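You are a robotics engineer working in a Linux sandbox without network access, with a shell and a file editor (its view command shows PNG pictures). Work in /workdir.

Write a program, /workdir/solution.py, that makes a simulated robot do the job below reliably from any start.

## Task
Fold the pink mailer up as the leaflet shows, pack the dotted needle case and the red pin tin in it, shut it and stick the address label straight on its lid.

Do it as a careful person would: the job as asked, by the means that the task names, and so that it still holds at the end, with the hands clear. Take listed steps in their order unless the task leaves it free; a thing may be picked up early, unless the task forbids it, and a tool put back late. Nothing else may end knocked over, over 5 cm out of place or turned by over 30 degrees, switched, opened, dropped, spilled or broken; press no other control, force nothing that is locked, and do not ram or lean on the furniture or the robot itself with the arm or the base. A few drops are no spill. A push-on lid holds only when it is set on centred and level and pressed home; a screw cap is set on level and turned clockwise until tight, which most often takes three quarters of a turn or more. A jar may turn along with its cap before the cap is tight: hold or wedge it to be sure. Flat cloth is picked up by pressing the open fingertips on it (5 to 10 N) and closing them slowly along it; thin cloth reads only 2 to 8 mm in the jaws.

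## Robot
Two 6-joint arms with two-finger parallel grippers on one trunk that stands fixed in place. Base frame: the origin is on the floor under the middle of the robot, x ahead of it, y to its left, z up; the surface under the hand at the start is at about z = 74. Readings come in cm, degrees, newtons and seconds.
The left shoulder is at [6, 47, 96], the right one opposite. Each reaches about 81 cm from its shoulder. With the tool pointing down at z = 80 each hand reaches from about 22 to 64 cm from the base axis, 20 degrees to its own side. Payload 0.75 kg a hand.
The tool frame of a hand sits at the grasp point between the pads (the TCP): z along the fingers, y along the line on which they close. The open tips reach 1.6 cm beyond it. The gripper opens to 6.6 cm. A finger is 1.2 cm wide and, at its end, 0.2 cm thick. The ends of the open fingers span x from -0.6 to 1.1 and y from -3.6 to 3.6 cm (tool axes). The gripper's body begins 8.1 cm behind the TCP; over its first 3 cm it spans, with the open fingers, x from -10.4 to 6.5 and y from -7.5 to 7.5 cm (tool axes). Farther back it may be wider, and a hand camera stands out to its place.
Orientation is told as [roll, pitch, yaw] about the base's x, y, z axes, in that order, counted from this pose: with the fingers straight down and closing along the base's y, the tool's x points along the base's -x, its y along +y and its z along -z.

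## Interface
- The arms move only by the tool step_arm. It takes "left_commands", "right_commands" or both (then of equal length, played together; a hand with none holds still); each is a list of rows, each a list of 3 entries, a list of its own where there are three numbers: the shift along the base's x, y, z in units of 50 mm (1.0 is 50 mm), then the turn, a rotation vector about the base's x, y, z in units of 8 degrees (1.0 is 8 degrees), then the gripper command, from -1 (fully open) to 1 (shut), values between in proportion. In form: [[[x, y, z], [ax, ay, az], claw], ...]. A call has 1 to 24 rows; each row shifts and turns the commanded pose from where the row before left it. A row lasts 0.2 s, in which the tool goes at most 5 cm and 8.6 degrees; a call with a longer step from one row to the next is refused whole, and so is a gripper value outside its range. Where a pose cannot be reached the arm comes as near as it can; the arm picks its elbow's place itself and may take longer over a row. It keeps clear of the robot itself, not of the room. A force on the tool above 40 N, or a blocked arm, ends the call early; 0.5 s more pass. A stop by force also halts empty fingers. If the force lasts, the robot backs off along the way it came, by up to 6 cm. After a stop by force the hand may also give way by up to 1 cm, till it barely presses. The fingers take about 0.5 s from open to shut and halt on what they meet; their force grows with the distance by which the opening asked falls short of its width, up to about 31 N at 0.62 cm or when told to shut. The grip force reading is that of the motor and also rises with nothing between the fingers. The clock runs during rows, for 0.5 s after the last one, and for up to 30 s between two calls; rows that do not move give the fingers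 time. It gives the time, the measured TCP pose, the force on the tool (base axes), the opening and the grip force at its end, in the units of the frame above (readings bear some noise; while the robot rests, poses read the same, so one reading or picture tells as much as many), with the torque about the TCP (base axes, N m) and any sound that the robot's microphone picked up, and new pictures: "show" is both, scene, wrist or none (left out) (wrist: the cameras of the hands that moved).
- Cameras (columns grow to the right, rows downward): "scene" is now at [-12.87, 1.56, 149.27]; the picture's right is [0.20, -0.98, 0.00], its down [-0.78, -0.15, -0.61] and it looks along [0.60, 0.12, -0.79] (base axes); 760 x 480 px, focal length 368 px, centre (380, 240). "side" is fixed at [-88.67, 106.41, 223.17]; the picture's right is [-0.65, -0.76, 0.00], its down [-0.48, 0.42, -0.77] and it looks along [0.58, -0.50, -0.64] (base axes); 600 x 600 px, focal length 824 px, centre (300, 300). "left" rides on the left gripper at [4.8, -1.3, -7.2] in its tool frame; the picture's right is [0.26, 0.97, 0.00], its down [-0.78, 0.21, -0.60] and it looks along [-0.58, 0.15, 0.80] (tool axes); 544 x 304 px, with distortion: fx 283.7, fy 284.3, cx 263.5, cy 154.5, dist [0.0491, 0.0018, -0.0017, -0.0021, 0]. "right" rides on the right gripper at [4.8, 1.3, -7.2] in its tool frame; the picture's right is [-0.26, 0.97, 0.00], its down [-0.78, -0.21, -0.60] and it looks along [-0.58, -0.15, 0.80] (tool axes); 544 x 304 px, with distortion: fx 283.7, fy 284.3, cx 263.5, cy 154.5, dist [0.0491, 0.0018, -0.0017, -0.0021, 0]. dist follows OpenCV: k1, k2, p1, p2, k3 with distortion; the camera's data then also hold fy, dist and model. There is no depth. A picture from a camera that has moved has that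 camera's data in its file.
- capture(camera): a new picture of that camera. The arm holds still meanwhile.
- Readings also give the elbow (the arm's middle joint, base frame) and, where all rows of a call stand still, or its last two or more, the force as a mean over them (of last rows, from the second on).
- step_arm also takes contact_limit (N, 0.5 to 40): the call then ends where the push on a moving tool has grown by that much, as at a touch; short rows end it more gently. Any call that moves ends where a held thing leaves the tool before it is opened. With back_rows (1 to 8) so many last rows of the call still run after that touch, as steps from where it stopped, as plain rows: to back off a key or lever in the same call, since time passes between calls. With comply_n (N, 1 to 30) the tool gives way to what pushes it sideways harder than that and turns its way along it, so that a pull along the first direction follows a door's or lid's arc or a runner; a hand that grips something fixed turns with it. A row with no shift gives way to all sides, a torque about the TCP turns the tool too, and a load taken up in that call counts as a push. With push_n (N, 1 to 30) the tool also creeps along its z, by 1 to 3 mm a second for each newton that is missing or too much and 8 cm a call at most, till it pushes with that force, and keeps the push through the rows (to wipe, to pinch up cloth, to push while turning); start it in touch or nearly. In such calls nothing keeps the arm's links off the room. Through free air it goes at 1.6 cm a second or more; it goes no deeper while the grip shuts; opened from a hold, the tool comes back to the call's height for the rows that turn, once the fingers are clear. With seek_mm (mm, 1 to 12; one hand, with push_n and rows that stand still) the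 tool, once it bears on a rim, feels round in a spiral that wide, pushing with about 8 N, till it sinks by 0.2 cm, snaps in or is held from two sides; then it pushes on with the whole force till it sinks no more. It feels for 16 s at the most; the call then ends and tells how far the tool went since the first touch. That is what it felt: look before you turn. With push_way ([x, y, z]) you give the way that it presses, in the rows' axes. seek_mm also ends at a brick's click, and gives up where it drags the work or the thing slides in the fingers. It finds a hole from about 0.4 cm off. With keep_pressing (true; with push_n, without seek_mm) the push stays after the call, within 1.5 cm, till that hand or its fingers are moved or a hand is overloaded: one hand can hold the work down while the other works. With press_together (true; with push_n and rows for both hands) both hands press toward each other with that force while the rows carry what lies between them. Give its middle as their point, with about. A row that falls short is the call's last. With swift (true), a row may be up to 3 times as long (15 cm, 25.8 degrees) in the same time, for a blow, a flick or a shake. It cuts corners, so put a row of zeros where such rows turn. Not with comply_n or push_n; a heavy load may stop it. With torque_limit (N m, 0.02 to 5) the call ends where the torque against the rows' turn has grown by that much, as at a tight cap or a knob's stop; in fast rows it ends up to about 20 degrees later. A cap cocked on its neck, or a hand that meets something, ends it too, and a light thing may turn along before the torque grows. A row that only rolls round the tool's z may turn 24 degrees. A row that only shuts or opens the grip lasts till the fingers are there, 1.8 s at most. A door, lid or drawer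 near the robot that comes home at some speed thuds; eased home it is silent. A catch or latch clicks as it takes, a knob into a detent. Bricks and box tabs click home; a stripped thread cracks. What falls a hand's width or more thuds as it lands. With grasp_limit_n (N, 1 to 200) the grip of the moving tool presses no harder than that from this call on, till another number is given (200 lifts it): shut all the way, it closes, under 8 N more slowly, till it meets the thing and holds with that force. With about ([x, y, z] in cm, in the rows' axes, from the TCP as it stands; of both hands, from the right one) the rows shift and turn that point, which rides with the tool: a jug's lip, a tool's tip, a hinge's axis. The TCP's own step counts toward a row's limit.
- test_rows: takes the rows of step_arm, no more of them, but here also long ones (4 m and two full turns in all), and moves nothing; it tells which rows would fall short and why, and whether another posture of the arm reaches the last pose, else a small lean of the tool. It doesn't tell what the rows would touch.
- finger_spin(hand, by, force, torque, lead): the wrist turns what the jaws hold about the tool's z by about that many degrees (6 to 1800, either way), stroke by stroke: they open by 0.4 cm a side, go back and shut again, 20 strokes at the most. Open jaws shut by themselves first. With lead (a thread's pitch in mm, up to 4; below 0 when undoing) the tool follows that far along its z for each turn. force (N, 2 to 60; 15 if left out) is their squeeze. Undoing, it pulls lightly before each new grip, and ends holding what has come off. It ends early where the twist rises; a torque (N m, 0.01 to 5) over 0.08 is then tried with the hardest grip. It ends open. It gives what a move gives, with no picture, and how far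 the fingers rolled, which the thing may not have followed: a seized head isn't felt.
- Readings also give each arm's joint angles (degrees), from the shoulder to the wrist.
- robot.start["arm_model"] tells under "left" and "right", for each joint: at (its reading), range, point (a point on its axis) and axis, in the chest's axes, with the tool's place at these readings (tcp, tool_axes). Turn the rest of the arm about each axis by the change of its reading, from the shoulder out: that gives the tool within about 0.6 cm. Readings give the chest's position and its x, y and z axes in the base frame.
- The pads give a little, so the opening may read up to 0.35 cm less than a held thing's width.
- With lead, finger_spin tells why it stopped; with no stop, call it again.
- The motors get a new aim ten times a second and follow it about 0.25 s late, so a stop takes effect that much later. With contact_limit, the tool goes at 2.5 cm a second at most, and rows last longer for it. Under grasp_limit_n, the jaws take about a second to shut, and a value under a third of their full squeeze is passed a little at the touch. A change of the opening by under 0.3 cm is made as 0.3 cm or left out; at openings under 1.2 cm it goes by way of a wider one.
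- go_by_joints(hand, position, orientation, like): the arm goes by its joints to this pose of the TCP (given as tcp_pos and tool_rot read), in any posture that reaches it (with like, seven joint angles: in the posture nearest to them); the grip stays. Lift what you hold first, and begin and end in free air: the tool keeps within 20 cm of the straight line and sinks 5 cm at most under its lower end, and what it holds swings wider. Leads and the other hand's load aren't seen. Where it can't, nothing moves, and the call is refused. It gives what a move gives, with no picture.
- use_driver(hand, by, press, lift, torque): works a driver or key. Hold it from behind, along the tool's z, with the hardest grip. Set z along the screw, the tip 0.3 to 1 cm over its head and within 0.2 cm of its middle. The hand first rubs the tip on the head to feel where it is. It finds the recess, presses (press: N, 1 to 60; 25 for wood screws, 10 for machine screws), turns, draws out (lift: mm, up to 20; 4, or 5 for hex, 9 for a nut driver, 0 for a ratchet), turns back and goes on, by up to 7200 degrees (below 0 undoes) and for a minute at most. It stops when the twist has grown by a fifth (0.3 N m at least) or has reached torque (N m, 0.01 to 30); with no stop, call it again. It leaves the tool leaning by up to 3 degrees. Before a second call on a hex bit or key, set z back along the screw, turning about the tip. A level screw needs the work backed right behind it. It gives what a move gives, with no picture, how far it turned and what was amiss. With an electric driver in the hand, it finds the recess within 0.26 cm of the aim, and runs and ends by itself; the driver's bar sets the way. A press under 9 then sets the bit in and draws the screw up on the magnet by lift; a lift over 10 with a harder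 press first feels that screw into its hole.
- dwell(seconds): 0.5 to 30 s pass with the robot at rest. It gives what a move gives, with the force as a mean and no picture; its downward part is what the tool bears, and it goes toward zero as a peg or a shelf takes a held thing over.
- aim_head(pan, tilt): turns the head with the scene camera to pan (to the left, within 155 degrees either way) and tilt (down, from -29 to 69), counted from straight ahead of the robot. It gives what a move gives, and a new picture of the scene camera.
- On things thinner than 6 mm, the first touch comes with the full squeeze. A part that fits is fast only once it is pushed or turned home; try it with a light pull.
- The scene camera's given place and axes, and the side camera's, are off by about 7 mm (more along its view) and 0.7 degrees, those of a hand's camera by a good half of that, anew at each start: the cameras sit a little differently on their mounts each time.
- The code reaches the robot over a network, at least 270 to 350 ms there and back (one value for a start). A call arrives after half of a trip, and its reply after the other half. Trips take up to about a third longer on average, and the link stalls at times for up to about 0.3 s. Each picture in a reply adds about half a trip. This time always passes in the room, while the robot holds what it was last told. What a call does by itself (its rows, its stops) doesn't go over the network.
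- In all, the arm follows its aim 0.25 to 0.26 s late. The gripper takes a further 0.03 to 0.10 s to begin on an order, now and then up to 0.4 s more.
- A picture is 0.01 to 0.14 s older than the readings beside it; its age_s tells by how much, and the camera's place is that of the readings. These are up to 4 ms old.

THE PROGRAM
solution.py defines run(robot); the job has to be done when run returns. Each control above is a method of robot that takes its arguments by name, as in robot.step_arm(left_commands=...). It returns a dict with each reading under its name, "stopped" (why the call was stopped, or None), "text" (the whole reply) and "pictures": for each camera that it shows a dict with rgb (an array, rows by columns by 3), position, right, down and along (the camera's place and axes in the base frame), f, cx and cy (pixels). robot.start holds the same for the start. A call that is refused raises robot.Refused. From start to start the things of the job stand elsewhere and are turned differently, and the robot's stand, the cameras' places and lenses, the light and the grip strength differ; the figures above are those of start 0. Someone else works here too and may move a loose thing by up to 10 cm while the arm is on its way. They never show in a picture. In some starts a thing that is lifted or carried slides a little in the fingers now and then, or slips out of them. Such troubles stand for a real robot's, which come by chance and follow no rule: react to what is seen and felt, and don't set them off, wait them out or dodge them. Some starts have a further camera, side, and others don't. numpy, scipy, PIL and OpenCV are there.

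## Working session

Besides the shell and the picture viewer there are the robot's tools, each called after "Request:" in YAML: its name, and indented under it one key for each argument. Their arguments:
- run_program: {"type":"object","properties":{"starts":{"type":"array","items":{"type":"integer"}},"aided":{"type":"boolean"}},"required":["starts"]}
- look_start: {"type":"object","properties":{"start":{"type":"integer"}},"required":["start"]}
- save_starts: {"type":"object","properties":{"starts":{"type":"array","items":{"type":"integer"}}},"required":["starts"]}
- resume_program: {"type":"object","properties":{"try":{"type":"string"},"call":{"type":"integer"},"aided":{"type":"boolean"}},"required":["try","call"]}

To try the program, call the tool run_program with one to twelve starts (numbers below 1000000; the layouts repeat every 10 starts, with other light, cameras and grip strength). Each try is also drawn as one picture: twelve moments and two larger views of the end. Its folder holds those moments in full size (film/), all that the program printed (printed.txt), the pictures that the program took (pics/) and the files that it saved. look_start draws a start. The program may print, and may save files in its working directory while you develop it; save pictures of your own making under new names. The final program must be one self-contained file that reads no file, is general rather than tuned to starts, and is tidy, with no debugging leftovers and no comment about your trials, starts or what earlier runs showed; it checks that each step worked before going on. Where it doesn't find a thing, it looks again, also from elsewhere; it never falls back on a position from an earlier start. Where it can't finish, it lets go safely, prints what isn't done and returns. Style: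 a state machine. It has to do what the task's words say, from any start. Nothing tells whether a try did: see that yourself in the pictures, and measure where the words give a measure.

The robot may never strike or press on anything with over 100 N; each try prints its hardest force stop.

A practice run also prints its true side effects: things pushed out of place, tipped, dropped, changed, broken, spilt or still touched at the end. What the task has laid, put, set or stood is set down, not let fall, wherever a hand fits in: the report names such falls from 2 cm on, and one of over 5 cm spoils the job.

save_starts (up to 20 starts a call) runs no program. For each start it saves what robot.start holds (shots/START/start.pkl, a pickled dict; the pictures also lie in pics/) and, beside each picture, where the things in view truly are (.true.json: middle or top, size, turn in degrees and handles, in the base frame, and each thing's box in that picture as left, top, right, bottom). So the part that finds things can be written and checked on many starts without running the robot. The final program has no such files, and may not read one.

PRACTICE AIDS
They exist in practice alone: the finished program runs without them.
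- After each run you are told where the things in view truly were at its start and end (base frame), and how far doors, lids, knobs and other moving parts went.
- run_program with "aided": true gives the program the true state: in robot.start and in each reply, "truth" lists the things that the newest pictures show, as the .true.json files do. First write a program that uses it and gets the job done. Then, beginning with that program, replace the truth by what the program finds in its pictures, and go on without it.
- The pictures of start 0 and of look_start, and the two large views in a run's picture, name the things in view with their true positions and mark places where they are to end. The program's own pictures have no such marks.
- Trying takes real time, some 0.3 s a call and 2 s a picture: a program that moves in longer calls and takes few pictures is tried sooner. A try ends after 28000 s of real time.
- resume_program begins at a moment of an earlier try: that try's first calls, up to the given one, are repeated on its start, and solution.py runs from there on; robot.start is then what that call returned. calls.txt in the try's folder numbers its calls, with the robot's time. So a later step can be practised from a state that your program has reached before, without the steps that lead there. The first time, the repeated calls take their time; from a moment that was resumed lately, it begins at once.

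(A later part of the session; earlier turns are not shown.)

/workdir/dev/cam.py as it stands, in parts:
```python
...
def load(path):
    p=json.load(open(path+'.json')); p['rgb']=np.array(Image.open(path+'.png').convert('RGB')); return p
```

```bash
cd /workdir; ls; ls dev runs; wc -l dev/*.py; cat dev/geo.py dev/arm.py dev/dbg.py
```

```text
dev
pics
runs
shots
solution.py
start0
tmp
dev:
arm.py
build.py
bundle.py
cam.py
dbg.py
e1.py
e10.py
e11.py
e12.py
e13.py
e14.py
e2.py
e3.py
e4.py
e5.py
e6.py
e7.py
e8.py
e9.py
geo.py
kin.py
lg.py
lib0.py
mont.py
o.sh
show.sh
starts.json

runs:
002_start2
003_start2
004_start9
005_start2
005_start9
006_start2
006_start7
008_start19
008_start29
008_start39
008_start9
009_start17
009_start27
009_start37
009_start7
010_start17
010_start27
010_start37
010_start47
010_start57
010_start7
011_start7
012_start7
013_start7
014_start7
015_start7
016_start7
017_start17
018_start17
019_start17
020_start17
021_start17
  206 dev/arm.py
   15 dev/build.py
   89 dev/bundle.py
   24 dev/cam.py
   31 dev/dbg.py
   26 dev/e1.py
   19 dev/e10.py
   27 dev/e11.py
   37 dev/e12.py
   27 dev/e13.py
   15 dev/e14.py
   27 dev/e2.py
   13 dev/e3.py
    8 dev/e4.py
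   30 dev/e5.py
   29 dev/e6.py
   29 dev/e7.py
   23 dev/e8.py
   27 dev/e9.py
   76 dev/geo.py
   26 dev/kin.py
    7 dev/lg.py
  104 dev/lib0.py
   19 dev/mont.py
  934 total
import re

import cv2
import numpy as np
from scipy import ndimage
from scipy.optimize import least_squares

HANDS = ("left", "right")
X, Y, Z = np.eye(3)
DOWN = np.diag([-1.0, 1.0, -1.0])       # tool axes at roll = pitch = yaw = 0
TIP = 1.6                               # fingertips beyond the TCP, cm
GAPE = 6.6                              # widest opening of the jaws, cm
OPEN, SHUT = -1.0, 1.0


# ---------------------------------------------------------------- geometry

def vec(*parts):
    return np.array(parts, float)


def unit(v):
    return np.asarray(v, float) / np.linalg.norm(v)


def turn(rotvec):
    """Rotation matrix of a rotation vector in degrees."""
    return cv2.Rodrigues(np.radians(np.asarray(rotvec, float)))[0]


def rotvec(R):
    """Rotation vector, in degrees, of a rotation matrix."""
    w = vec(R[2, 1] - R[1, 2], R[0, 2] - R[2, 0], R[1, 0] - R[0, 1]) / 2
    s, c = np.linalg.norm(w), (np.trace(R) - 1) / 2
    if s < 1e-6:
        return np.degrees(w if c > 0 else cv2.Rodrigues(R)[0].ravel())
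    return np.degrees(w / s * np.arctan2(s, c))


def from_rpy(rpy):
    return turn(Z * rpy[2]) @ turn(Y * rpy[1]) @ turn(X * rpy[0]) @ DOWN


def to_rpy(R):
    M = R @ DOWN.T
    return np.degrees([np.arctan2(M[2, 1], M[2, 2]), -np.arcsin(M[2, 0]), np.arctan2(M[1, 0], M[0, 0])])


def aim(z, x):
    """Tool axes with the fingers along z and the hand camera on the side of x."""
    z = unit(z)
    x = unit(x - z * (x @ z))
    return np.column_stack([x, np.cross(z, x), z])


def orthonormal(M):
    U, _, Vt = np.linalg.svd(np.asarray(M, float))
    return U @ Vt


def wrap(angle):
    return (angle + 180) % 360 - 180


def sin(angle):
    return np.sin(np.radians(angle))


def cos(angle):
    return np.cos(np.radians(angle))


def jaws(width):
    """Gripper command for an opening in cm."""
    return float(np.clip(1 - 2 * width / GAPE, -1, 1))


# -------------------------------------------------------------------- arms

JOINTS = [0, 1, 3, 4, 5, 6]                             # the joints that move
PLAY = vec(0.14, 0.78, 0.43, 0.2, 0.2, 0.16)            # lag by friction, degrees
STIFFNESS = vec(1.2, 4.6, 4.0, 0.8, 1.5, 0.2)           # N m per degree


class Arm:
    """One arm: its kinematics, its last reading and what it has been told.

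    Poses are those of the point between the fingertips. The joints truly
    stand at their readings plus `offset`, which the hand camera measures.
    """

    def __init__(self, name, start):
        model, chest = start["arm_model"][name], vec(*start["chest position"])
        self.name = name
        self.side = 1 if name == "left" else -1
        self.zero = np.array(model["at"])[JOINTS]
        self.limits = np.array(model["range"])[JOINTS]
        self.points = np.array(model["point"])[JOINTS] + chest
        self.axes = np.array([unit(a) for a in np.array(model["axis"])[JOINTS]])
        self.home_R = orthonormal(np.array(model["tool_axes"]).T)
        self.home_tip = model["tcp"] + chest + TIP * self.home_R[:, 2]
        self.offset = np.zeros(6)
        self.read(start)
        self.grip = jaws(self.width)
        self.goal, self.told, self.lead = self.q.copy(), self.q.copy(), np.zeros(6)
        self.trust = 0.0

    def forward(self, q):
        """Fingertip place, tool axes and Jacobian (per degree) at these angles."""
        R, t, points, axes = np.eye(3), np.zeros(3), [], []
        for point, axis, angle in zip(self.points, self.axes, q - self.zero):
            points.append(R @ point + t)
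            axes.append(R @ axis)
            Q = turn(axis * angle)
            t, R = t + R @ (point - Q @ point), R @ Q
        tip, axes = R @ self.home_tip + t, np.array(axes)
        return tip, R @ self.home_R, np.vstack([np.radians(np.cross(axes, tip - points).T), axes.T])

    def inverse(self, tip, R, q):
        """Angles near q for a pose, and by how much they miss it."""
        for _ in range(40):
            at, axes, J = self.forward(q)
            miss = np.r_[tip - at, rotvec(R @ axes.T)]
            if np.abs(miss).max() < 3e-3:
                break
            step = np.linalg.solve(J.T @ J + 1e-4 * np.eye(6), J.T @ miss)
            q = np.clip(q + step * min(1, 15 / np.abs(step).max()), *self.limits.T)
        return q, np.abs(miss).max()

    def read(self, reply):
        R = from_rpy(reply[self.name + "_tool_rot"])
        tip = reply[self.name + "_tcp_pos"] + TIP * R[:, 2]
        self.q = self.inverse(tip, R, np.array(reply[self.name + "_joint angles"])[JOINTS])[0]
        self.force = vec(*reply[self.name + "_force"])
        self.width = reply[self.name + "_gripper_width"]

    def pose(self, q=None):
        return self.forward((self.q if q is None else q) + self.offset)[:2]

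    @property
    def tip(self):
        return self.pose()[0]

    @property
    def aimed(self):
        return self.pose(self.goal)

    def solve(self, tip, R, near):
        q, miss = self.inverse(tip, R, near + self.offset)
        return q - self.offset, miss

    def tcp(self, q):
        tip, R, _ = self.forward(q)
        return tip - TIP * R[:, 2], R

    def bracing(self, q, push):
        """Joint offsets with which the tool exerts this force."""
        torque = np.degrees(self.forward(q)[2][:3].T @ push) / 100
        return torque / STIFFNESS, np.clip(torque / 0.3, -1, 1) * PLAY


class Way:
    """A waypoint; what is left out stays. `push` is a force to exert there."""

    def __init__(self, tip=None, R=None, grip=None, push=None, rows=1):
        self.tip, self.R, self.grip, self.push, self.rows = tip, R, grip, push, rows


class Body:
    """Plays waypoints on both arms, leading each joint by its friction lag."""

    def __init__(self, robot):
        self.robot = robot
        self.left, self.right = self.arms = [Arm(name, robot.start) for name in HANDS]
        self.reply = robot.start

    def other(self, arm):
        return self.right if arm is self.left else self.left

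    def note(self, reply):
        self.reply = reply
        for arm in self.arms:
            arm.read(reply)
        return reply

    @staticmethod
    def spread(paths, step, swing):
        """Cuts equally long lists of waypoints into rows that run together."""
        rows = {arm: [] for arm in paths}
        last = {arm: (*arm.aimed, arm.grip, np.zeros(3)) for arm in paths}
        for ways in zip(*paths.values()):
            legs, count = {}, 1
            for arm, way in zip(paths, ways):
                tip, R, grip, push = last[arm]
                last[arm] = (tip if way.tip is None else way.tip, R if way.R is None else way.R,
                             grip if way.grip is None else way.grip, np.zeros(3) if way.push is None else way.push)
                legs[arm] = tip, last[arm][0] - tip, R, rotvec(last[arm][1] @ R.T)
                count = max(count, way.rows, np.linalg.norm(legs[arm][1]) / step, np.linalg.norm(legs[arm][3]) / swing)
            count = int(np.ceil(count - 0.01))
            for arm, (tip, shift, R, twist) in legs.items():
                rows[arm] += [(tip + shift * k / count, turn(twist * k / count) @ R, *last[arm][2:])
                              for k in range(1, count + 1)]
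        return rows

    def move(self, paths, step=3.0, swing=6.0, free=True, **options):
        """Runs {arm: [Way, ...]}; False where the robot stopped short."""
        plans = {}
        for arm, rows in self.spread(paths, step, swing).items():
            goal, lead, plans[arm] = arm.goal, arm.lead, []
            for tip, R, grip, push in rows:
                q = arm.solve(tip, R, goal)[0]
                goal, lead = q, np.clip(lead + 20 * (q - goal), -PLAY, PLAY)
                spring, friction = arm.bracing(q, push) if push.any() else (0, 0)
                plans[arm].append((goal, lead, goal + spring + np.clip(lead + friction, -PLAY, PLAY), grip))
        plans = self.limit_steps(plans)
        count = len(next(iter(plans.values())))
        for first in range(0, count, 24):
            if not self.send({arm: plan[first:first + 24] for arm, plan in plans.items()}, options):
                return False
        for arm in paths if free else ():
            arm.told = arm.told + (1 - arm.trust) * (arm.q - arm.goal)
            arm.trust = 0.6
        return True

    @staticmethod
    def limit_steps(plans):
        """Splits rows that the leads have made longer than a row may be."""
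        split = {arm: [] for arm in plans}
        for entries in zip(*plans.values()):
            before = {arm: split[arm][-1][2] if split[arm] else arm.told for arm in plans}
            parts = 1
            for arm, entry in zip(plans, entries):
                (p0, R0), (p1, R1) = arm.tcp(before[arm]), arm.tcp(entry[2])
                parts = max(parts, np.linalg.norm(p1 - p0) / 4.7, np.linalg.norm(rotvec(R1 @ R0.T)) / 8.2)
            parts = int(np.ceil(parts))
            for arm, (goal, lead, told, grip) in zip(plans, entries):
                split[arm] += [(goal, lead, before[arm] + (told - before[arm]) * k / parts, grip)
                               for k in range(1, parts + 1)]
        return split

    def send(self, plans, options):
        commands, poses = {}, {}
        for arm, plan in plans.items():
            poses[arm] = [arm.tcp(q) for q in [arm.told] + [entry[2] for entry in plan]]
            commands[arm.name + "_commands"] = [
                [((p1 - p0) / 5).tolist(), (rotvec(R1 @ R0.T) / 8).tolist(), float(entry[3])]
                for (p0, R0), (p1, R1), entry in zip(poses[arm], poses[arm][1:], plan)]
        reply = self.note(self.robot.step_arm(**commands, **options))
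        short = reply["stopped"] or "out of reach" in reply["text"]
        row = re.search(r"in row (\d+).*row's line", reply["stopped"] or "")
        for arm, plan in plans.items():
            k = min(int(row.group(1)), len(plan)) if row else len(plan)
            arm.goal, arm.lead, arm.told, arm.grip = plan[k - 1]
            if row:
                (p0, _), (p1, R) = poses[arm][k - 1:k + 1]
                way = (p1 - p0) / max(np.linalg.norm(p1 - p0), 1e-6)
                p1 = p1 + way * ((arm.tcp(arm.q)[0] - p1) @ way)
                arm.told = arm.inverse(p1 + TIP * R[:, 2], R, arm.q)[0]
            elif short:
                arm.told = arm.q.copy()
            if short:
                arm.goal, arm.lead = arm.q.copy(), np.clip(arm.told - arm.q, -PLAY, PLAY)
            if short or "push_n" in options:
                arm.trust = 0.0
        for arm in self.arms if short else ():
            if arm not in plans:
                arm.goal, arm.told, arm.lead = arm.q.copy(), arm.q.copy(), np.zeros(6)
        return not short

    def grip(self, arm, grip, limit=None):
        """Works the jaws alone and waits for them."""
        options = {} if limit is None else {"grasp_limit_n": limit}
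        arm.grip = grip
        self.note(self.robot.step_arm(**{arm.name + "_commands": [[[0, 0, 0], [0, 0, 0], grip]]}, **options))

    def go(self, arm, *ways, **options):
        return self.move({arm: list(ways)}, **options)

    def touch(self, arm, shift, limit=4.0):
        """Moves slowly until the hand meets something; True if it did."""
        return not self.go(arm, Way(arm.aimed[0] + shift), step=0.3, free=False, contact_limit=limit)

ARM_MODEL={'left': {'at': [42.39, 14.3, 0.0, 82.33, 0.0, 84.36, 42.16], 'range': [[-175.0, 175.0], [-104.0, 70.0], [0.0, 0.0], [2.0, 178.0], [-175.0, 175.0], [-105.0, 126.0], [-175.0, 175.0]], 'point': [[6.0, 47.0, -4.8], [6.0, 47.0, 0.0], [6.0, 47.0, 0.0], [15.73, 38.11, 27.6], [30.41, 24.72, 25.29], [37.74, 18.02, 24.14], [37.61, 18.15, 13.66]], 'axis': [[0.0, 0.0, -1.0], [0.6742, 0.7386, 0.0], [0.0, 0.0, 0.0], [0.6742, 0.7386, 0.0], [-0.7336, 0.6697, 0.1155], [0.6742, 0.7386, 0.0], [0.0128, -0.0117, 0.9999]], 'slides': [False, False, False, False, False, False, False], 'tcp': [37.49, 18.26, 4.16], 'tool_axes': [[-0.9999, 0.0032, 0.0121], [0.0033, 0.9999, 0.0116], [-0.012, 0.0117, -0.9999]]}, 'right': {'at': [51.75, 15.18, 0.0, 77.61, 0.17, 88.13, 51.47], 'range': [[-175.0, 175.0], [-104.0, 70.0], [0.0, 0.0], [2.0, 178.0], [-175.0, 175.0], [-105.0, 126.0], [-175.0, 175.0]], 'point': [[6.0, -47.0, -4.81], [6.0, -47.0, 0.0], [6.0, -47.0, 0.0], [14.42, -36.32, 27.39], [26.79, -20.63, 26.42], [32.97, -12.79, 25.93], [32.84, -12.9, 15.46]], 'axis': [[0.0, 0.0, 1.0], [-0.7853, 0.6191, 0.0], [0.0, 0.0, 0.0], [-0.7853, 0.6191, 0.0], [0.6184, 0.7844, -0.0487], [-0.7852, 0.6192, 0.003], [-0.0123, -0.0108, -0.9999]], 'slides': [False, False, False, False, False, False, False], 'tcp': [32.73, -13.0, 5.96], 'tool_axes': [[-0.9999, -0.0038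, 0.0116], [-0.004, 0.9999, -0.0107], [-0.0115, -0.0108, -0.9999]]}}
import time,pickle
np.set_printoptions(precision=2,suppress=True,linewidth=200)
LOG=[];T={}
KNOWN={'t','taken','chest position','chest axes','head pan, tilt'}|{h+'_'+k for h in HANDS for k in ['tcp_pos','tool_rot','force','wrist_torque','gripper_width','gripper_force','joint angles','elbow']}
class Spy:
    def __init__(s,r): s.r=r; s.start=dict(r.start); print('model' if 'arm_model' in s.start else 'nomodel',end=' '); s.start.setdefault('arm_model',ARM_MODEL); s.Refused=r.Refused; s.log('start',r.start,{})
    def log(s,n,r,k):
        T['now']=set()
        for t in r.get('truth') or []: T[t['name']]=t; T['now'].add(t['name'])
        LOG.append({a:(v if a!='pictures' else {c:{a:b for a,b in p.items() if a!='rgb'} for c,p in v.items()}) for a,v in r.items()}); LOG[-1].update(real=time.time(),call=n,args=k)
        for l in r['text'].split('\n'):
            if l.split(':')[0] in KNOWN or any(w in l for w in('joints allow','mean force','still pressing','changed by as much','stops so far')): continue
            print('   !',len(LOG)-1,l[:200])
        return r
    def __getattr__(s,n): return lambda **k:s.log(n,getattr(s.r,n)(**k),k)
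def tstate():
    if 'pink mailer' not in T: return ''
    m=T['pink mailer']; ab=lambda n:''.join(w[0] for w in n.split()[2:]).upper()
    return f"M{m['centre']}{m['yaw']:.0f}/{m['tilt']} "+' '.join(f"{ab(n)}={T[n]['now']:.0f}" for n in sorted(T['now']) if 'now' in T[n] and abs(T[n]['now'])>1.5)
def tframe():
    m=T['pink mailer']; c=vec(*m['centre']); c[2]=74.9; y=m['yaw']
    return c,vec(cos(y),sin(y),0),vec(-sin(y),cos(y),0)
def run(robot):
    import sys,traceback
    old=sys.stdout; sys.stdout=open('out.txt','w'); t0=time.time()
    try: main(Spy(robot))
    except Exception: traceback.print_exc(file=sys.stdout)
    finally:
        print('real',round(time.time()-t0)); sys.stdout.close(); sys.stdout=old
        pickle.dump(LOG,open('log.pkl','wb'))
```

```bash
cd /workdir; cat dev/e14.py; cat dev/build.py; cat dev/o.sh; cat dev/cam.py; cat dev/mont.py
```

```text
def main(robot):
    b=Body(robot); L,R=b.arms
    c,u,v=tframe()
    def st(m,a=R):
        t=a.tip-c; print(len(LOG)-1,m,'uvz',vec(t@u,t@v,t[2]),'F',a.force,'w',a.width,tstate())
    H=c+7.95*u-7.4*v+0.13*Z; R1=aim(-Z,-v)
    hold=c-7*u-7*v
    b.go(L,Way(L.tip+3*Z),Way(hold+2*Z),Way(hold+.2*Z),Way(push=-12*Z,rows=2),free=False)
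    P=lambda k,r:H+r*(u*cos(k)+Z*sin(k))+0.4*(u*sin(k)-Z*cos(k))
    for ang,push,dw in ((150,0,0),(150,0,0),(150,0,10),(165,0,0),(180,6,0),(180,20,4)):
        W=[Way(P(k,3.0)) for k in np.linspace(60,ang,6)]
        b.go(R,*W,*([Way(push=-push*Z,rows=3)] if push else []),step=1.0,free=False); st('bent %d'%ang)
        if dw: b.note(robot.dwell(seconds=dw))
        b.go(R,*W[::-1],Way(H+4.5*u+2*Z),free=False); st('back')
    robot.capture(camera='right')
import sys,glob,pickle,os,json
tab=json.load(open('dev/starts.json')) if os.path.exists('dev/starts.json') else {}
for f in glob.glob('shots/*/start.pkl'):
    s=f.split('/')[1]
    if s not in tab:
        d=pickle.load(open(f,'rb')); tab[s]=[d['pictures']['scene']['f'],d['head pan, tilt'][0]]
json.dump(tab,open('dev/starts.json','w'))
src=''.join(open('dev/'+f).read()+'\n' for f in sys.argv[1:])
src+='STARTS='+repr({int(k):v for k,v in tab.items()})+'''
def which(robot):
    try: k=(robot.start['pictures']['scene']['f'],robot.start['head pan, tilt'][0])
    except Exception: return -1
    return min(STARTS,key=lambda s:abs(STARTS[s][0]-k[0])+abs(STARTS[s][1]-k[1]))
'''
open('solution.py','w').write(src); compile(src,'s','exec')
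#!/bin/bash
# newest run's outputs
n=$(ls runs | tail -1 | cut -d_ -f1); for d in runs/${1:-$n}_*; do echo "== $d"; cut -c1-${W:-200} $d/out.txt; done; date
import numpy as np, cv2, json
from PIL import Image
from scipy.spatial.transform import Rotation as Rot
class Cam:
    def __init__(s,p):
        s.rgb=p['rgb']; s.pos=np.array(p['position'],float)
        U,_,Vt=np.linalg.svd(np.array([p['right'],p['down'],p['along']],float)); s.R=U@Vt
        s.f=np.array([p['f'],p.get('fy',p['f'])]); s.c=np.array([p['cx'],p['cy']],float); s.dist=np.array(p.get('dist',[0,0,0,0,0]),float)
    def project(s,P):
        Q=(np.asarray(P,float)-s.pos)@s.R.T
        z=np.maximum(Q[...,2],1e-3); x=Q[...,0]/z; y=Q[...,1]/z
        k1,k2,p1,p2,k3=s.dist; r2=np.minimum(x*x+y*y,4); k=1+r2*(k1+r2*(k2+r2*k3))
        return np.stack([x*k+2*p1*x*y+p2*(r2+2*x*x),y*k+p1*(r2+2*y*y)+2*p2*x*y],-1)*s.f+s.c
    def rays(s,uv):
        uv=np.asarray(uv,float); K=np.array([[s.f[0],0,s.c[0]],[0,s.f[1],s.c[1]],[0,0,1]])
        n=cv2.undistortPoints(uv.reshape(-1,1,2),K,s.dist).reshape(uv.shape)
        return np.concatenate([n,np.ones(n.shape[:-1]+(1,))],-1)@s.R
    def on_plane(s,uv,z):
        d=s.rays(uv); return s.pos+d*((z-s.pos[2])/d[...,2])[...,None]
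    def sample(s,P,img=None):
        uv=s.project(P).astype(np.float32)
        return cv2.remap(s.rgb if img is None else img,uv[...,0],uv[...,1],cv2.INTER_CUBIC)
def load(path):
    p=json.load(open(path+'.json')); p['rgb']=np.array(Image.open(path+'.png').convert('RGB')); return p
import sys,glob,os
from PIL import Image, ImageDraw
# usage: mont.py cols gamma [crop=l,t,r,b] [scale=s] files...
cols=int(sys.argv[1]); g=float(sys.argv[2]); crop=None; sc=1; fs=[]
for a in sys.argv[3:]:
    if a.startswith('crop='): crop=tuple(map(int,a[5:].split(',')))
    elif a.startswith('scale='): sc=float(a[6:])
    else: fs.append((a,crop,sc))
ims=[]
for f,crop,sc in fs:
    im=Image.open(f).convert('RGB')
    if crop: im=im.crop(crop)
    if 'left' in f or 'right' in f: im=im.rotate(180)
    im=im.resize((int(im.width*sc),int(im.height*sc)),Image.LANCZOS).point(lambda v:int(255*(v/255)**g))
    ImageDraw.Draw(im).text((2,2),f.replace('runs/','').replace('pics/','').replace('.png',''),fill='yellow'); ims.append(im)
w=max(i.width for i in ims);h=max(i.height for i in ims)
W=Image.new('RGB',(w*cols,h*((len(ims)+cols-1)//cols)))
for i,im in enumerate(ims): W.paste(im,(w*(i%cols),h*(i//cols)))
W.save('tmp/a.png'); print(W.size)
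```

View /workdir/start0/pics/000_scene.png

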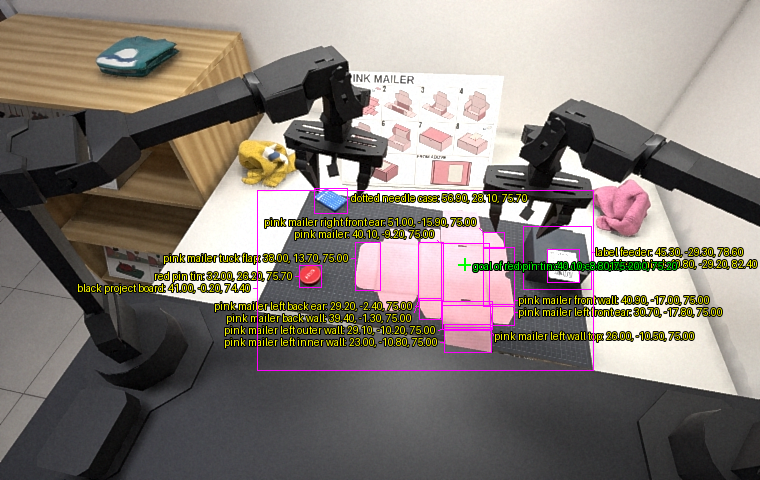

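```bash
cd /workdir; cat dev/e13.py dev/e12.py; ls runs/021_start17 runs/021_start17/* | head -40; python3 -c "
import json
for t in json.load(open('shots/7/pics/000_scene.true.json')) if True else []:
    print(t)
" 2>&1 | cut -c1-330 | head -50
```

```text
def main(robot):
    b=Body(robot); L,R=b.arms
    c,u,v=tframe()
    def st(m,a=R):
        t=a.tip-c; print(len(LOG)-1,m,'uvz',vec(t@u,t@v,t[2]),'F',a.force,'w',a.width,tstate(),[T[n]['now'] for n in T if n.endswith('front wall') or n.endswith('right front ear')])
    if robot.start['t']>1:
        b.go(L,Way(L.tip+5*Z),Way(L.tip+15*Z-12*u))
        Rl=aim(-Z*cos(35)+u*sin(35),-v); hold=c-7*u-7*v
        H=c+7.95*u-7.1*v+0.13*Z; R1=aim(-Z,-v)
        b.move({L:[Way(hold+3*Z,Rl),Way(hold+.2*Z,rows=3),Way(push=-12*Z,rows=2)],R:[Way(H+9*Z+6*u,R1,1),Way(H+6*u+1*Z),Way()]},free=False); st('start')
        for ang in (45,60,90,120,145):
            P=lambda k,r:H+r*(u*cos(k)+Z*sin(k))+0.4*(u*sin(k)-Z*cos(k))
            W=[Way(P(k,3.2)) for k in np.linspace(25,ang,5)]
            b.go(R,*W,step=0.6,free=False); st('bent %d'%ang)
            b.go(R,*W[::-1],Way(H+6*u+1*Z),free=False); st('back')
        b.note(robot.dwell(seconds=10)); st('dwell')
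        return
    n=v; tilt=7; hold=c+2*u+4*v; Rl=aim(-Z*cos(40)+u*sin(40),u)
    Rr=aim(-Z*cos(tilt)+n*sin(tilt),-u); y=Rr[:,1]*np.sign(Rr[:,1]@n); e=c+2.8*u-10.6*v-0.6*n+3.3*y
    b.move({L:[Way(hold+7*Z,Rl,1),Way(hold+2*Z)],R:[Way(e+8*Z,Rr,-1),Way(e+2*Z)]})
    b.touch(R,-4*Z,6); st('touch')
    b.go(L,Way(hold+0.2*Z,rows=3),Way(push=-22*Z,rows=3),free=False)
    b.go(R,Way(R.aimed[0]+n*1.6),step=0.1,free=False,push_n=3,push_way=[0,0,-1]); st('slide')
    b.grip(R,1,7); st('shut'); robot.capture(camera='right')
    for k in range(9):
        b.go(R,Way(R.aimed[0]+0.2*Z),step=0.1,free=False); st('rise')
        if R.width<0.3 and R.force[0]>-2: break
def main(robot):
    b=Body(robot); L,R=b.arms
    c,u,v=tframe()
    def st(m,a=R):
        t=a.tip-c; print(len(LOG)-1,m,'uvz',vec(t@u,t@v,t[2]),'F',a.force,'w',a.width,tstate())
    def lift(name,edge,n,r,xs,tilt,hold,Rl,N,over):
        Rr=aim(-Z*cos(tilt)+n*sin(tilt),xs); y=Rr[:,1]*np.sign(Rr[:,1]@n); e=edge-0.8*n+3.3*y
        b.move({L:[Way(hold+7*Z,Rl,1),Way(hold+2*Z)],R:[Way(e+8*Z,Rr,-1),Way(e+2*Z)]})
        b.touch(R,-4*Z); st('touch')
        b.go(L,Way(hold+0.2*Z,rows=3),Way(push=-22*Z,rows=3),free=False)
        b.go(R,Way(R.aimed[0]+n*(0.8+over)),step=0.1,free=False,push_n=2,push_way=[0,0,-1]); st('slide')
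        b.grip(R,1,N); st('shut')
        t0=R.aimed[0]
        for k in (15,35,55):
            b.go(R,Way(t0+r*sin(k)*Z+n*(r*(1-cos(k)))),step=0.4,free=False); st('rise')
            if T[name]['now']<5 and k>15: return False
        return T[name]['now']>30
    def bend(H,ax,n,xs,angs,rmax):
        R1=aim(-Z,xs); t1=H+2.9*Z
        b.go(R,Way(grip=-1),Way(t1-0.8*n,R1)); st('open')
        for ang in angs:
            b.go(R,Way(t1,R1,0),Way(grip=1),Way(rows=3),step=0.6,grasp_limit_n=200,free=False); st('regrip')
            if ang:
                b.go(R,*[Way(H+turn(ax*k)@(t1-H),turn(ax*min(k,rmax))@R1) for k in np.linspace(0,ang,6)[1:]],swing=4,free=False); st('bent %d'%ang)
            b.go(R,Way(grip=-1),Way(t1,R1),Way(rows=2)); st('back')
        b.note(robot.dwell(seconds=10)); st('dwell')
    for tilt,N,over in ((14,5,0.8),(25,6,1.3)):
        if lift('pink mailer right front ear',c+12.67*u-7.1*v,-u,4.72,-v,tilt,c-3*u-7*v,aim(-Z*cos(25)+u*sin(25),-v),N,over):
            bend(c+7.95*u-7.1*v+0.13*Z,-v,-u,-v,(0,30,55),25); break
        b.go(R,Way(R.tip+3*Z,grip=-1))
    b.move({L:[Way(L.tip+8*Z-3*u)],R:[Way(R.tip+9*Z)]})
    for tilt,N,over in ((8,6,2.0),(8,10,3.0)):
        if lift('pink mailer front wall',c+2.8*u-10.6*v,v,5.45,-u,tilt,c+2*u+4*v,aim(-Z*cos(40)+u*sin(40),u),N,over):
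            b.go(L,Way(L.tip+8*Z-10*u))
            bend(c+2.8*u-5.15*v+0.13*Z,-u,v,-u,(0,25,45),45); break
        b.go(R,Way(R.tip+3*Z,grip=-1))
    robot.capture(camera='right')
runs/021_start17/calls.txt
runs/021_start17/film.png
runs/021_start17/log.pkl
runs/021_start17/out.txt
runs/021_start17/printed.txt
runs/021_start17/solution.py

runs/021_start17:
calls.txt
film
film.png
log.pkl
out.txt
pics
printed.txt
solution.py

runs/021_start17/film:
00_48s.png
01_53s.png
02_59s.png
03_71s.png
04_78s.png
05_84s.png
06_90s.png
07_97s.png
08_110s.png
09_123s.png
10_134s.png
11_137s.png

runs/021_start17/pics:
067_right.json
067_right.png
time_s
things
```

```bash
cd /workdir; cat dev/bundle.py dev/e5.py; ls runs/006_start2/pics | head -60 | tr '\n' ' '; python3 -c "
import json
d=json.load(open('shots/7/pics/000_scene.true.json'))
for t in d['things']: print(t)
" 2>&1 | cut -c1-260 | head -50
```

```text
import sys; sys.path.insert(0,'dev')
from cam import *
from scipy.optimize import least_squares
from scipy.ndimage import map_coordinates, gaussian_filter
import pickle
half=np.array([(1.1,-10.6),(7.9,-10.6),(8.0,-10.5),(10.1,-10.5),(12.5,-9.1),(12.5,-5.5),(8.3,-5.5),(8.3,-5.15),(13.85,-5.15),(13.85,-4.75),(19.75,-4.75),(19.75,-1.0),(20.0,-1.0),(20.0,1.0),(19.75,1.0),(19.75,4.75),(13.85,4.75),(13.85,5.15),(8.3,5.15),(8.3,5.5),(12.5,5.5),(12.5,9.1),(10.1,10.5),(8.0,10.5),(7.5,10.8),(9.3,11.7),(10.7,13.2),(11.5,14.8),(11.5,18.4),(7.3,20.0),(7.3,20.5),(6.4,20.5),(6.4,23.3),(5.9,24.7),(4.4,25.3),(0,25.3)])
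def edges(H):
    A=H[:-1];B=H[1:]; m=np.array([-1,1])
    return np.vstack([A,B*m]),np.vstack([B,A*m])
def samples(H):
    A,B=edges(H); idx=[];fr=[]
    for i,(a,b) in enumerate(zip(A,B)):
        L=np.linalg.norm(b-a)
        if L<1.0: continue
        if abs(abs(a[1])-5.5)<.3 and abs(abs(b[1])-5.5)<.3 and abs(a[1])>5.25: continue
        n=max(2,int(L/0.4))
        for f in np.linspace(0.3/L,1-0.3/L,n):
            p=a+(b-a)*f
            if abs(abs(p[1])-5.15)<.1 and abs(p[0])<12.8: continue
            idx.append(i);fr.append(f)
    return np.array(idx),np.array(fr)
IDX,FR=samples(half)
def pts(H):
    A,B=edges(H); d=B[IDX]-A[IDX]; n=np.stack([d[:,1],-d[:,0]],1); n/=np.linalg.norm(n,axis=1)[:,None]
    return A[IDX]+d*FR[:,None],n
def lift(p,z=0.0): return np.c_[p,np.full(len(p),z)]
def posed(cam,x):
    import copy
    c=copy.copy(cam); c.pos=cam.pos+x[:3]; c.R=cam.R@Rot.from_rotvec(np.radians(x[3:])).as_matrix().T; return c
def measure(cam,H,rng):
    p,n=pts(H); P=lift(p); uv=cam.project(P); nn=cam.project(lift(p+0.05*n))-uv
    tt=cam.project(lift(p+0.05*np.c_[-n[:,1],n[:,0]]))-uv; tt/=np.linalg.norm(tt,axis=1)[:,None]
    N=np.c_[tt[:,1],-tt[:,0]]; N*=np.sign((N*nn).sum(1))[:,None]
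    s=np.arange(-rng,rng+.01,0.5); Q=uv[:,None]+N[:,None]*s[None,:,None]
    h,w=cam.pk.shape
    ok=((Q[...,0]>1)&(Q[...,0]<w-2)&(Q[...,1]>1)&(Q[...,1]<h-2)).all(1)&((P-cam.pos)@cam.R[2]>3)
    v=map_coordinates(cam.pk,[Q[...,1],Q[...,0]],order=1); g=-(v[:,2:]-v[:,:-2]); k=g.argmax(1); gm=g.max(1)
    kk=np.clip(k,1,g.shape[1]-2); r=np.arange(len(k)); a,b,c=g[r,kk-1],g[r,kk],g[r,kk+1]
    off=s[1:-1][kk]+0.5*np.clip(0.5*(a-c)/(a-2*b+c-1e-9),-1,1)
    E=uv+N*off[:,None]; O=E+N*4
    dark=map_coordinates(cam.gray,[O[:,1],O[:,0]],order=1)
    ok&=(gm>6)&(k==kk)&(dark>cam.dk)
    return ok,E,N
def prep(path,c,yaw):
    p=load(path); cam=Cam(p); y=np.radians(yaw); M=np.array([[np.cos(y),np.sin(y),0],[-np.sin(y),np.cos(y),0],[0,0,1]])
    cam.pos=M@(cam.pos-c); cam.R=cam.R@M.T; f=cam.rgb.astype(float)
    cam.pk=gaussian_filter(f[...,0]-f[...,1],0.8); cam.gray=gaussian_filter(f[...,1],1.0); cam.dk=0.3*np.median(f[...,1][cam.pk>40]) if 'scene' not in path else 0
    return cam
def fitcam(cam,H):
    # coarse: shift search on the rectified mask
    S=4; U,Vv=np.meshgrid(np.arange(-26,26,1/S),np.arange(-17,31,1/S)); P=np.stack([U,Vv,0*U],-1)
    pk=cam.sample(P,cam.pk.astype(np.float32)); gr=cam.sample(P,cam.gray.astype(np.float32))
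    sc=np.where(pk>25,1.,np.where(gr>max(cam.dk,1),-1,0)).astype(np.float32)
    full=np.vstack([H,(H*[-1,1])[::-1]]); T=-np.ones((int(42*S),int(46*S)),np.float32); cv2.fillPoly(T,[((full+[23,14])*S).astype(np.int32)],1)
    r=cv2.matchTemplate(sc,T,cv2.TM_CCORR); j,i=np.unravel_index(r.argmax(),r.shape)
    x=np.array([-(i/S-3),-(j/S-3),0,0,0,0.])
    for rng in (14,10,6,4,3):
        ok,E,N=measure(posed(cam,x),H,rng if cam.dk else min(rng,5)); P=lift(pts(H)[0])[ok]
        f=lambda x:np.r_[((posed(cam,x).project(P)-E[ok])*N[ok]).sum(1),x*0.1]
        s=least_squares(f,x,loss='cauchy',f_scale=rng/6); x=s.x
    return x,ok.sum(),np.median(np.abs(s.fun))
if __name__=='__main__':
    import glob
    cams=[];X=[];names=[]
    for run,c,yaw in (('006_start2',[34.0,1.7,75.1],-86),('006_start7',[34.7,1.0,75.1],-94.8)):
        for f in sorted(glob.glob(f'runs/{run}/pics/*.png')):
            if 'side' in f or '000_' in f or ('scene' in f and '002' not in f): continue
            cam=prep(f[:-4],np.array(c),yaw); x,n,e=fitcam(cam,half); print(f[5:],x.round(2),n,round(e,2))
            if n>60 and e<1.2: cams.append(cam);X.append(x);names.append(f)
    H=half.copy();X=np.array(X)
    for it in range(3):
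        M=[measure(posed(c,x),H,4) for c,x in zip(cams,X)]
        def f(z):
            Hh=z[:H.size].reshape(-1,2); P=lift(pts(Hh)[0]); r=[((Hh-half)*2).ravel()]
            for c,x,(ok,E,N) in zip(cams,z[H.size:].reshape(-1,6),M): r.append(((posed(c,x).project(P[ok])-E[ok])*N[ok]).sum(1))
            return np.concatenate(r)
        s=least_squares(f,np.r_[H.ravel(),X.ravel()],loss='soft_l1',f_scale=0.5,max_nfev=8); H=s.x[:H.size].reshape(-1,2); X=s.x[H.size:].reshape(-1,6); print(np.median(np.abs(s.fun)))
    print(H.round(2).tolist()); pickle.dump((names,X,H),open('tmp/bundle.pkl','wb'))
    S=36;U,Vv=np.meshgrid(np.arange(-1,21,1/S),np.arange(26,-11.5,-1/S)); acc=[]
    for c,x in zip(cams,X):
        if not c.dk: continue
        for sg in (1,-1):
            cc=posed(c,x); P=np.stack([U*sg,Vv,0*U],-1); im=cc.sample(P).astype(np.float16); g=cc.sample(P,cv2.erode(cv2.blur(c.gray.astype(np.float32),(9,9)),np.ones((9,9))))
            im*=150/np.float16(c.dk/0.3); im[g<c.dk*0.8]=np.nan; acc.append(im)
    out=np.concatenate([np.nanmedian(np.array([a[i:i+100] for a in acc],np.float32),0) for i in range(0,len(U),100)]); out=np.nan_to_num(out).clip(0,255).astype(np.uint8).copy()
    for p in H: cv2.circle(out,(int((p[0]+1)*S),int((26-p[1])*S)),2,(0,255,0),-1)
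    for k in range(-11,27): cv2.putText(out,str(k),(0,int((26-k)*S)+4),0,0.4,(255,255,0)); cv2.line(out,(25,int((26-k)*S)),(36,int((26-k)*S)),(255,255,0))
    for k in range(0,21): cv2.putText(out,str(k),(int((k+1)*S)-6,12),0,0.4,(255,255,0)); cv2.line(out,(int((k+1)*S),14),(int((k+1)*S),24),(255,255,0))
    Image.fromarray(out).save('tmp/a.png')
def main(a):
    var=which(a.r)//10; print('variant',var)
    c,u,v=a.frame()
    Rl=rot(v,-35)@aim(-Z,-v) if (rot(v,-35)@-Z)@u>0 else rot(v,35)@aim(-Z,-v)
    tilt=35 if var==3 else 10
    z=unit(-Z+v*np.tan(np.radians(tilt))-u*np.tan(np.radians(10)))
    Rr=aim(z,-u); y=Rr[:,1]*np.sign(Rr[:,1]@v)
    off=3.3*y
    hold=c-5*u+1*v
    e=c+4*u-(10.6+1.0)*v
    a.path(left=[(hold+8*Z,Rl,1),(hold+1.5*Z,Rl)],right=[(e+off+8*Z,Rr,-1),(e+off+1.5*Z,Rr)],step=3)
    a.touch('left',-3*Z); a.by('left',-1.3*Z,wait=1); a.say('left')
    a.touch('right',-3*Z); a.say('right'); print('A',a.tip('right')-off)
    def st(m=''): a.say('right',m); a.state()
    if var in (0,1):
        a.by('right',-0.7*Z,wait=1); st('pre')
        a.go('right',None,None,g=1,wait=3,grasp_limit_n=[6,12][var],show='wrist'); st('shut')
        for k in range(7):
            a.by('right',0.6*Z+0.05*k*v,step=0.2); st(k)
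            if k in(2,6): a.cap('right')
    else:
        a.by('right',-0.4*Z,wait=1); st('pre')
        tang=unit(np.cross(a.tip('right')-V(6,-47,0),Z)); tang=tang/(tang@v)
        for k in range(4):
            a.by('right',0.5*tang,step=0.25); st(k)
        a.cap('right')
        for k in range(7):
            a.by('right',0.6*Z+0.05*k*v,step=0.2); st(k)
            if k in(2,6): a.cap('right')
    a.cap()
000_left.json 000_left.png 000_right.json 000_right.png 000_scene.json 000_scene.png 000_side.json 000_side.png 002_scene.json 002_scene.png 003_left.json 003_left.png 003_scene.json 003_scene.png 004_left.json 004_left.png 004_scene.json 004_scene.png 005_left.json 005_left.png 005_scene.json 005_scene.png 006_left.json 006_left.png 006_scene.json 006_scene.png 007_left.json 007_left.png 007_scene.json 007_scene.png 008_left.json 008_left.png 008_scene.json 008_scene.png 009_left.json 009_left.png 009_scene.json 009_scene.png 010_left.json 010_left.png 010_scene.json 010_scene.png 012_right.json 012_right.png 012_scene.json 012_scene.png 013_right.json 013_right.png 013_scene.json 013_scene.png 014_right.json 014_right.png 014_scene.json 014_scene.png 015_right.json 015_right.png 015_scene.json 015_scene.png 016_right.json 016_right.png {'name': 'pink mailer', 'centre': [34.7, 1.0, 75.0], 'size': [16.6, 10.3, 0.3], 'yaw': -95.0, 'tilt': 0, 'foot_top_z': [74.9, 75.2], 'box': [375, 313, 453, 367]}
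{'name': 'dotted needle case', 'centre': [54.7, 28.7, 75.7], 'size': [8.0, 5.2, 1.6], 'yaw': 35.0, 'tilt': 0, 'foot_top_z': [74.9, 76.5], 'box': [311, 249, 337, 275]}
{'name': 'pink mailer inside', 'top': [35.1, 1.0, 75.2], 'size': [12.2, 7.6], 'yaw': -95.0}
{'name': 'red pin tin', 'centre': [31.1, 30.2, 75.7], 'size': [5.0, 5.0, 1.6], 'yaw': 161.0, 'tilt': 0, 'foot_top_z': [74.9, 76.5], 'box': [279, 322, 301, 344]}
{'name': 'address label', 'centre': [40.8, -32.6, 82.4], 'size': [6.0, 7.5, 0.0], 'yaw': -91.0, 'tilt': 0, 'foot_top_z': [82.4, 82.5], 'box': [555, 303, 589, 335]}
{'name': 'pink mailer left inner wall', 'centre': [36.2, 18.1, 75.0], 'handles': [[36.3, 20.1, 75.0]], 'moves': 'turns', 'axis': [1.0, -0.08, 0.0], 'pivot': [35.9, 15.5, 75.0], 'now': -0.0, 'shut_open': [90.0, 0.0], 'box': [329, 306, 362, 343]}
{'name': 'pink mailer left wall top', 'centre': [35.9, 15.2, 75.0], 'moves': 'turns', 'axis': [1.0, -0.08, 0.0], 'pivot': [35.9, 14.8, 75.0], 'now': -0.0, 'shut_open': [90.0, 0.0], 'box': [350, 309, 364, 344]}
{'name': 'pink mailer left outer wall', 'centre': [35.7, 12.1, 75.0], 'moves': 'turns', 'axis': [1.0, -0.08, 0.0], 'pivot': [35.4, 9.3, 75.0], 'now': 0.0, 'shut_open': [90.0, 0.0], 'box': [352, 308, 386, 350]}
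{'name': 'pink mailer right wall top', 'centre': [33.5, -13.1, 75.0], 'moves': 'turns', 'axis': [-1.0, 0.08, 0.0], 'pivot': [33.6, -12.8, 75.0], 'now': -0.0, 'shut_open': [90.0, 0.0], 'box': [474, 333, 479, 372]}
{'name': 'pink mailer left back ear', 'centre': [43.3, 10.6, 75.0], 'handles': [[43.1, 12.3, 75.0]], 'moves': 'turns', 'axis': [1.0, -0.08, 0.0], 'pivot': [43.3, 8.3, 75.0], 'now': 0.0, 'shut_open': [90.0, 0.0], 'box': [369, 296, 392, 313]}
{'name': 'pink mailer right outer wall', 'centre': [33.8, -10.0, 75.0], 'moves': 'turns', 'axis': [-1.0, 0.08, 0.0], 'pivot': [34.0, -7.3, 75.0], 'now': 0.0, 'shut_open': [90.0, 0.0], 'box': [448, 327, 477, 373]}
{'name': 'pink mailer right inner wall', 'centre': [33.3, -16.1, 75.0], 'handles': [[33.1, -18.0, 75.0]], 'moves': 'turns', 'axis': [-1.0, 0.08, 0.0], 'pivot': [33.5, -13.4, 75.0], 'now': -0.0, 'shut_open': [90.0, 0.0], 'box': [477, 334, 504, 377]}
{'name': 'pink mailer left front ear', 'centre': [27.9, 11.9, 75.0], 'handles': [[28.4, 13.5, 75.0]], 'moves': 'turns', 'axis': [1.0, -0.08, 0.0], 'pivot': [27.5, 9.6, 75.0], 'now': -0.0, 'shut_open': [90.0, 0.0], 'box': [352, 347, 376, 372]}
{'name': 'pink mailer right front ear', 'centre': [26.1, -8.5, 75.0], 'handles': [[26.4, -10.3, 75.0]], 'moves': 'turns', 'axis': [-1.0, 0.08, 0.0], 'pivot': [26.1, -6.3, 75.0], 'now': -0.0, 'shut_open': [90.0, 0.0], 'box': [444, 368, 468, 391]}
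{'name': 'pink mailer right back ear', 'centre': [41.6, -9.8, 75.0], 'handles': [[41.1, -11.5, 75.0]], 'moves': 'turns', 'axis': [-1.0, 0.08, 0.0], 'pivot': [42.0, -7.6, 75.0], 'now': 0.0, 'shut_open': [90.0, 0.0], 'box': [452, 309, 473, 330]}
{'name': 'black project board', 'centre': [40.9, -3.6, 74.4], 'size': [72.0, 37.0, 0.9], 'yaw': -91.0, 'tilt': 0, 'foot_top_z': [74.0, 74.9], 'box': [268, 250, 613, 427]}
```

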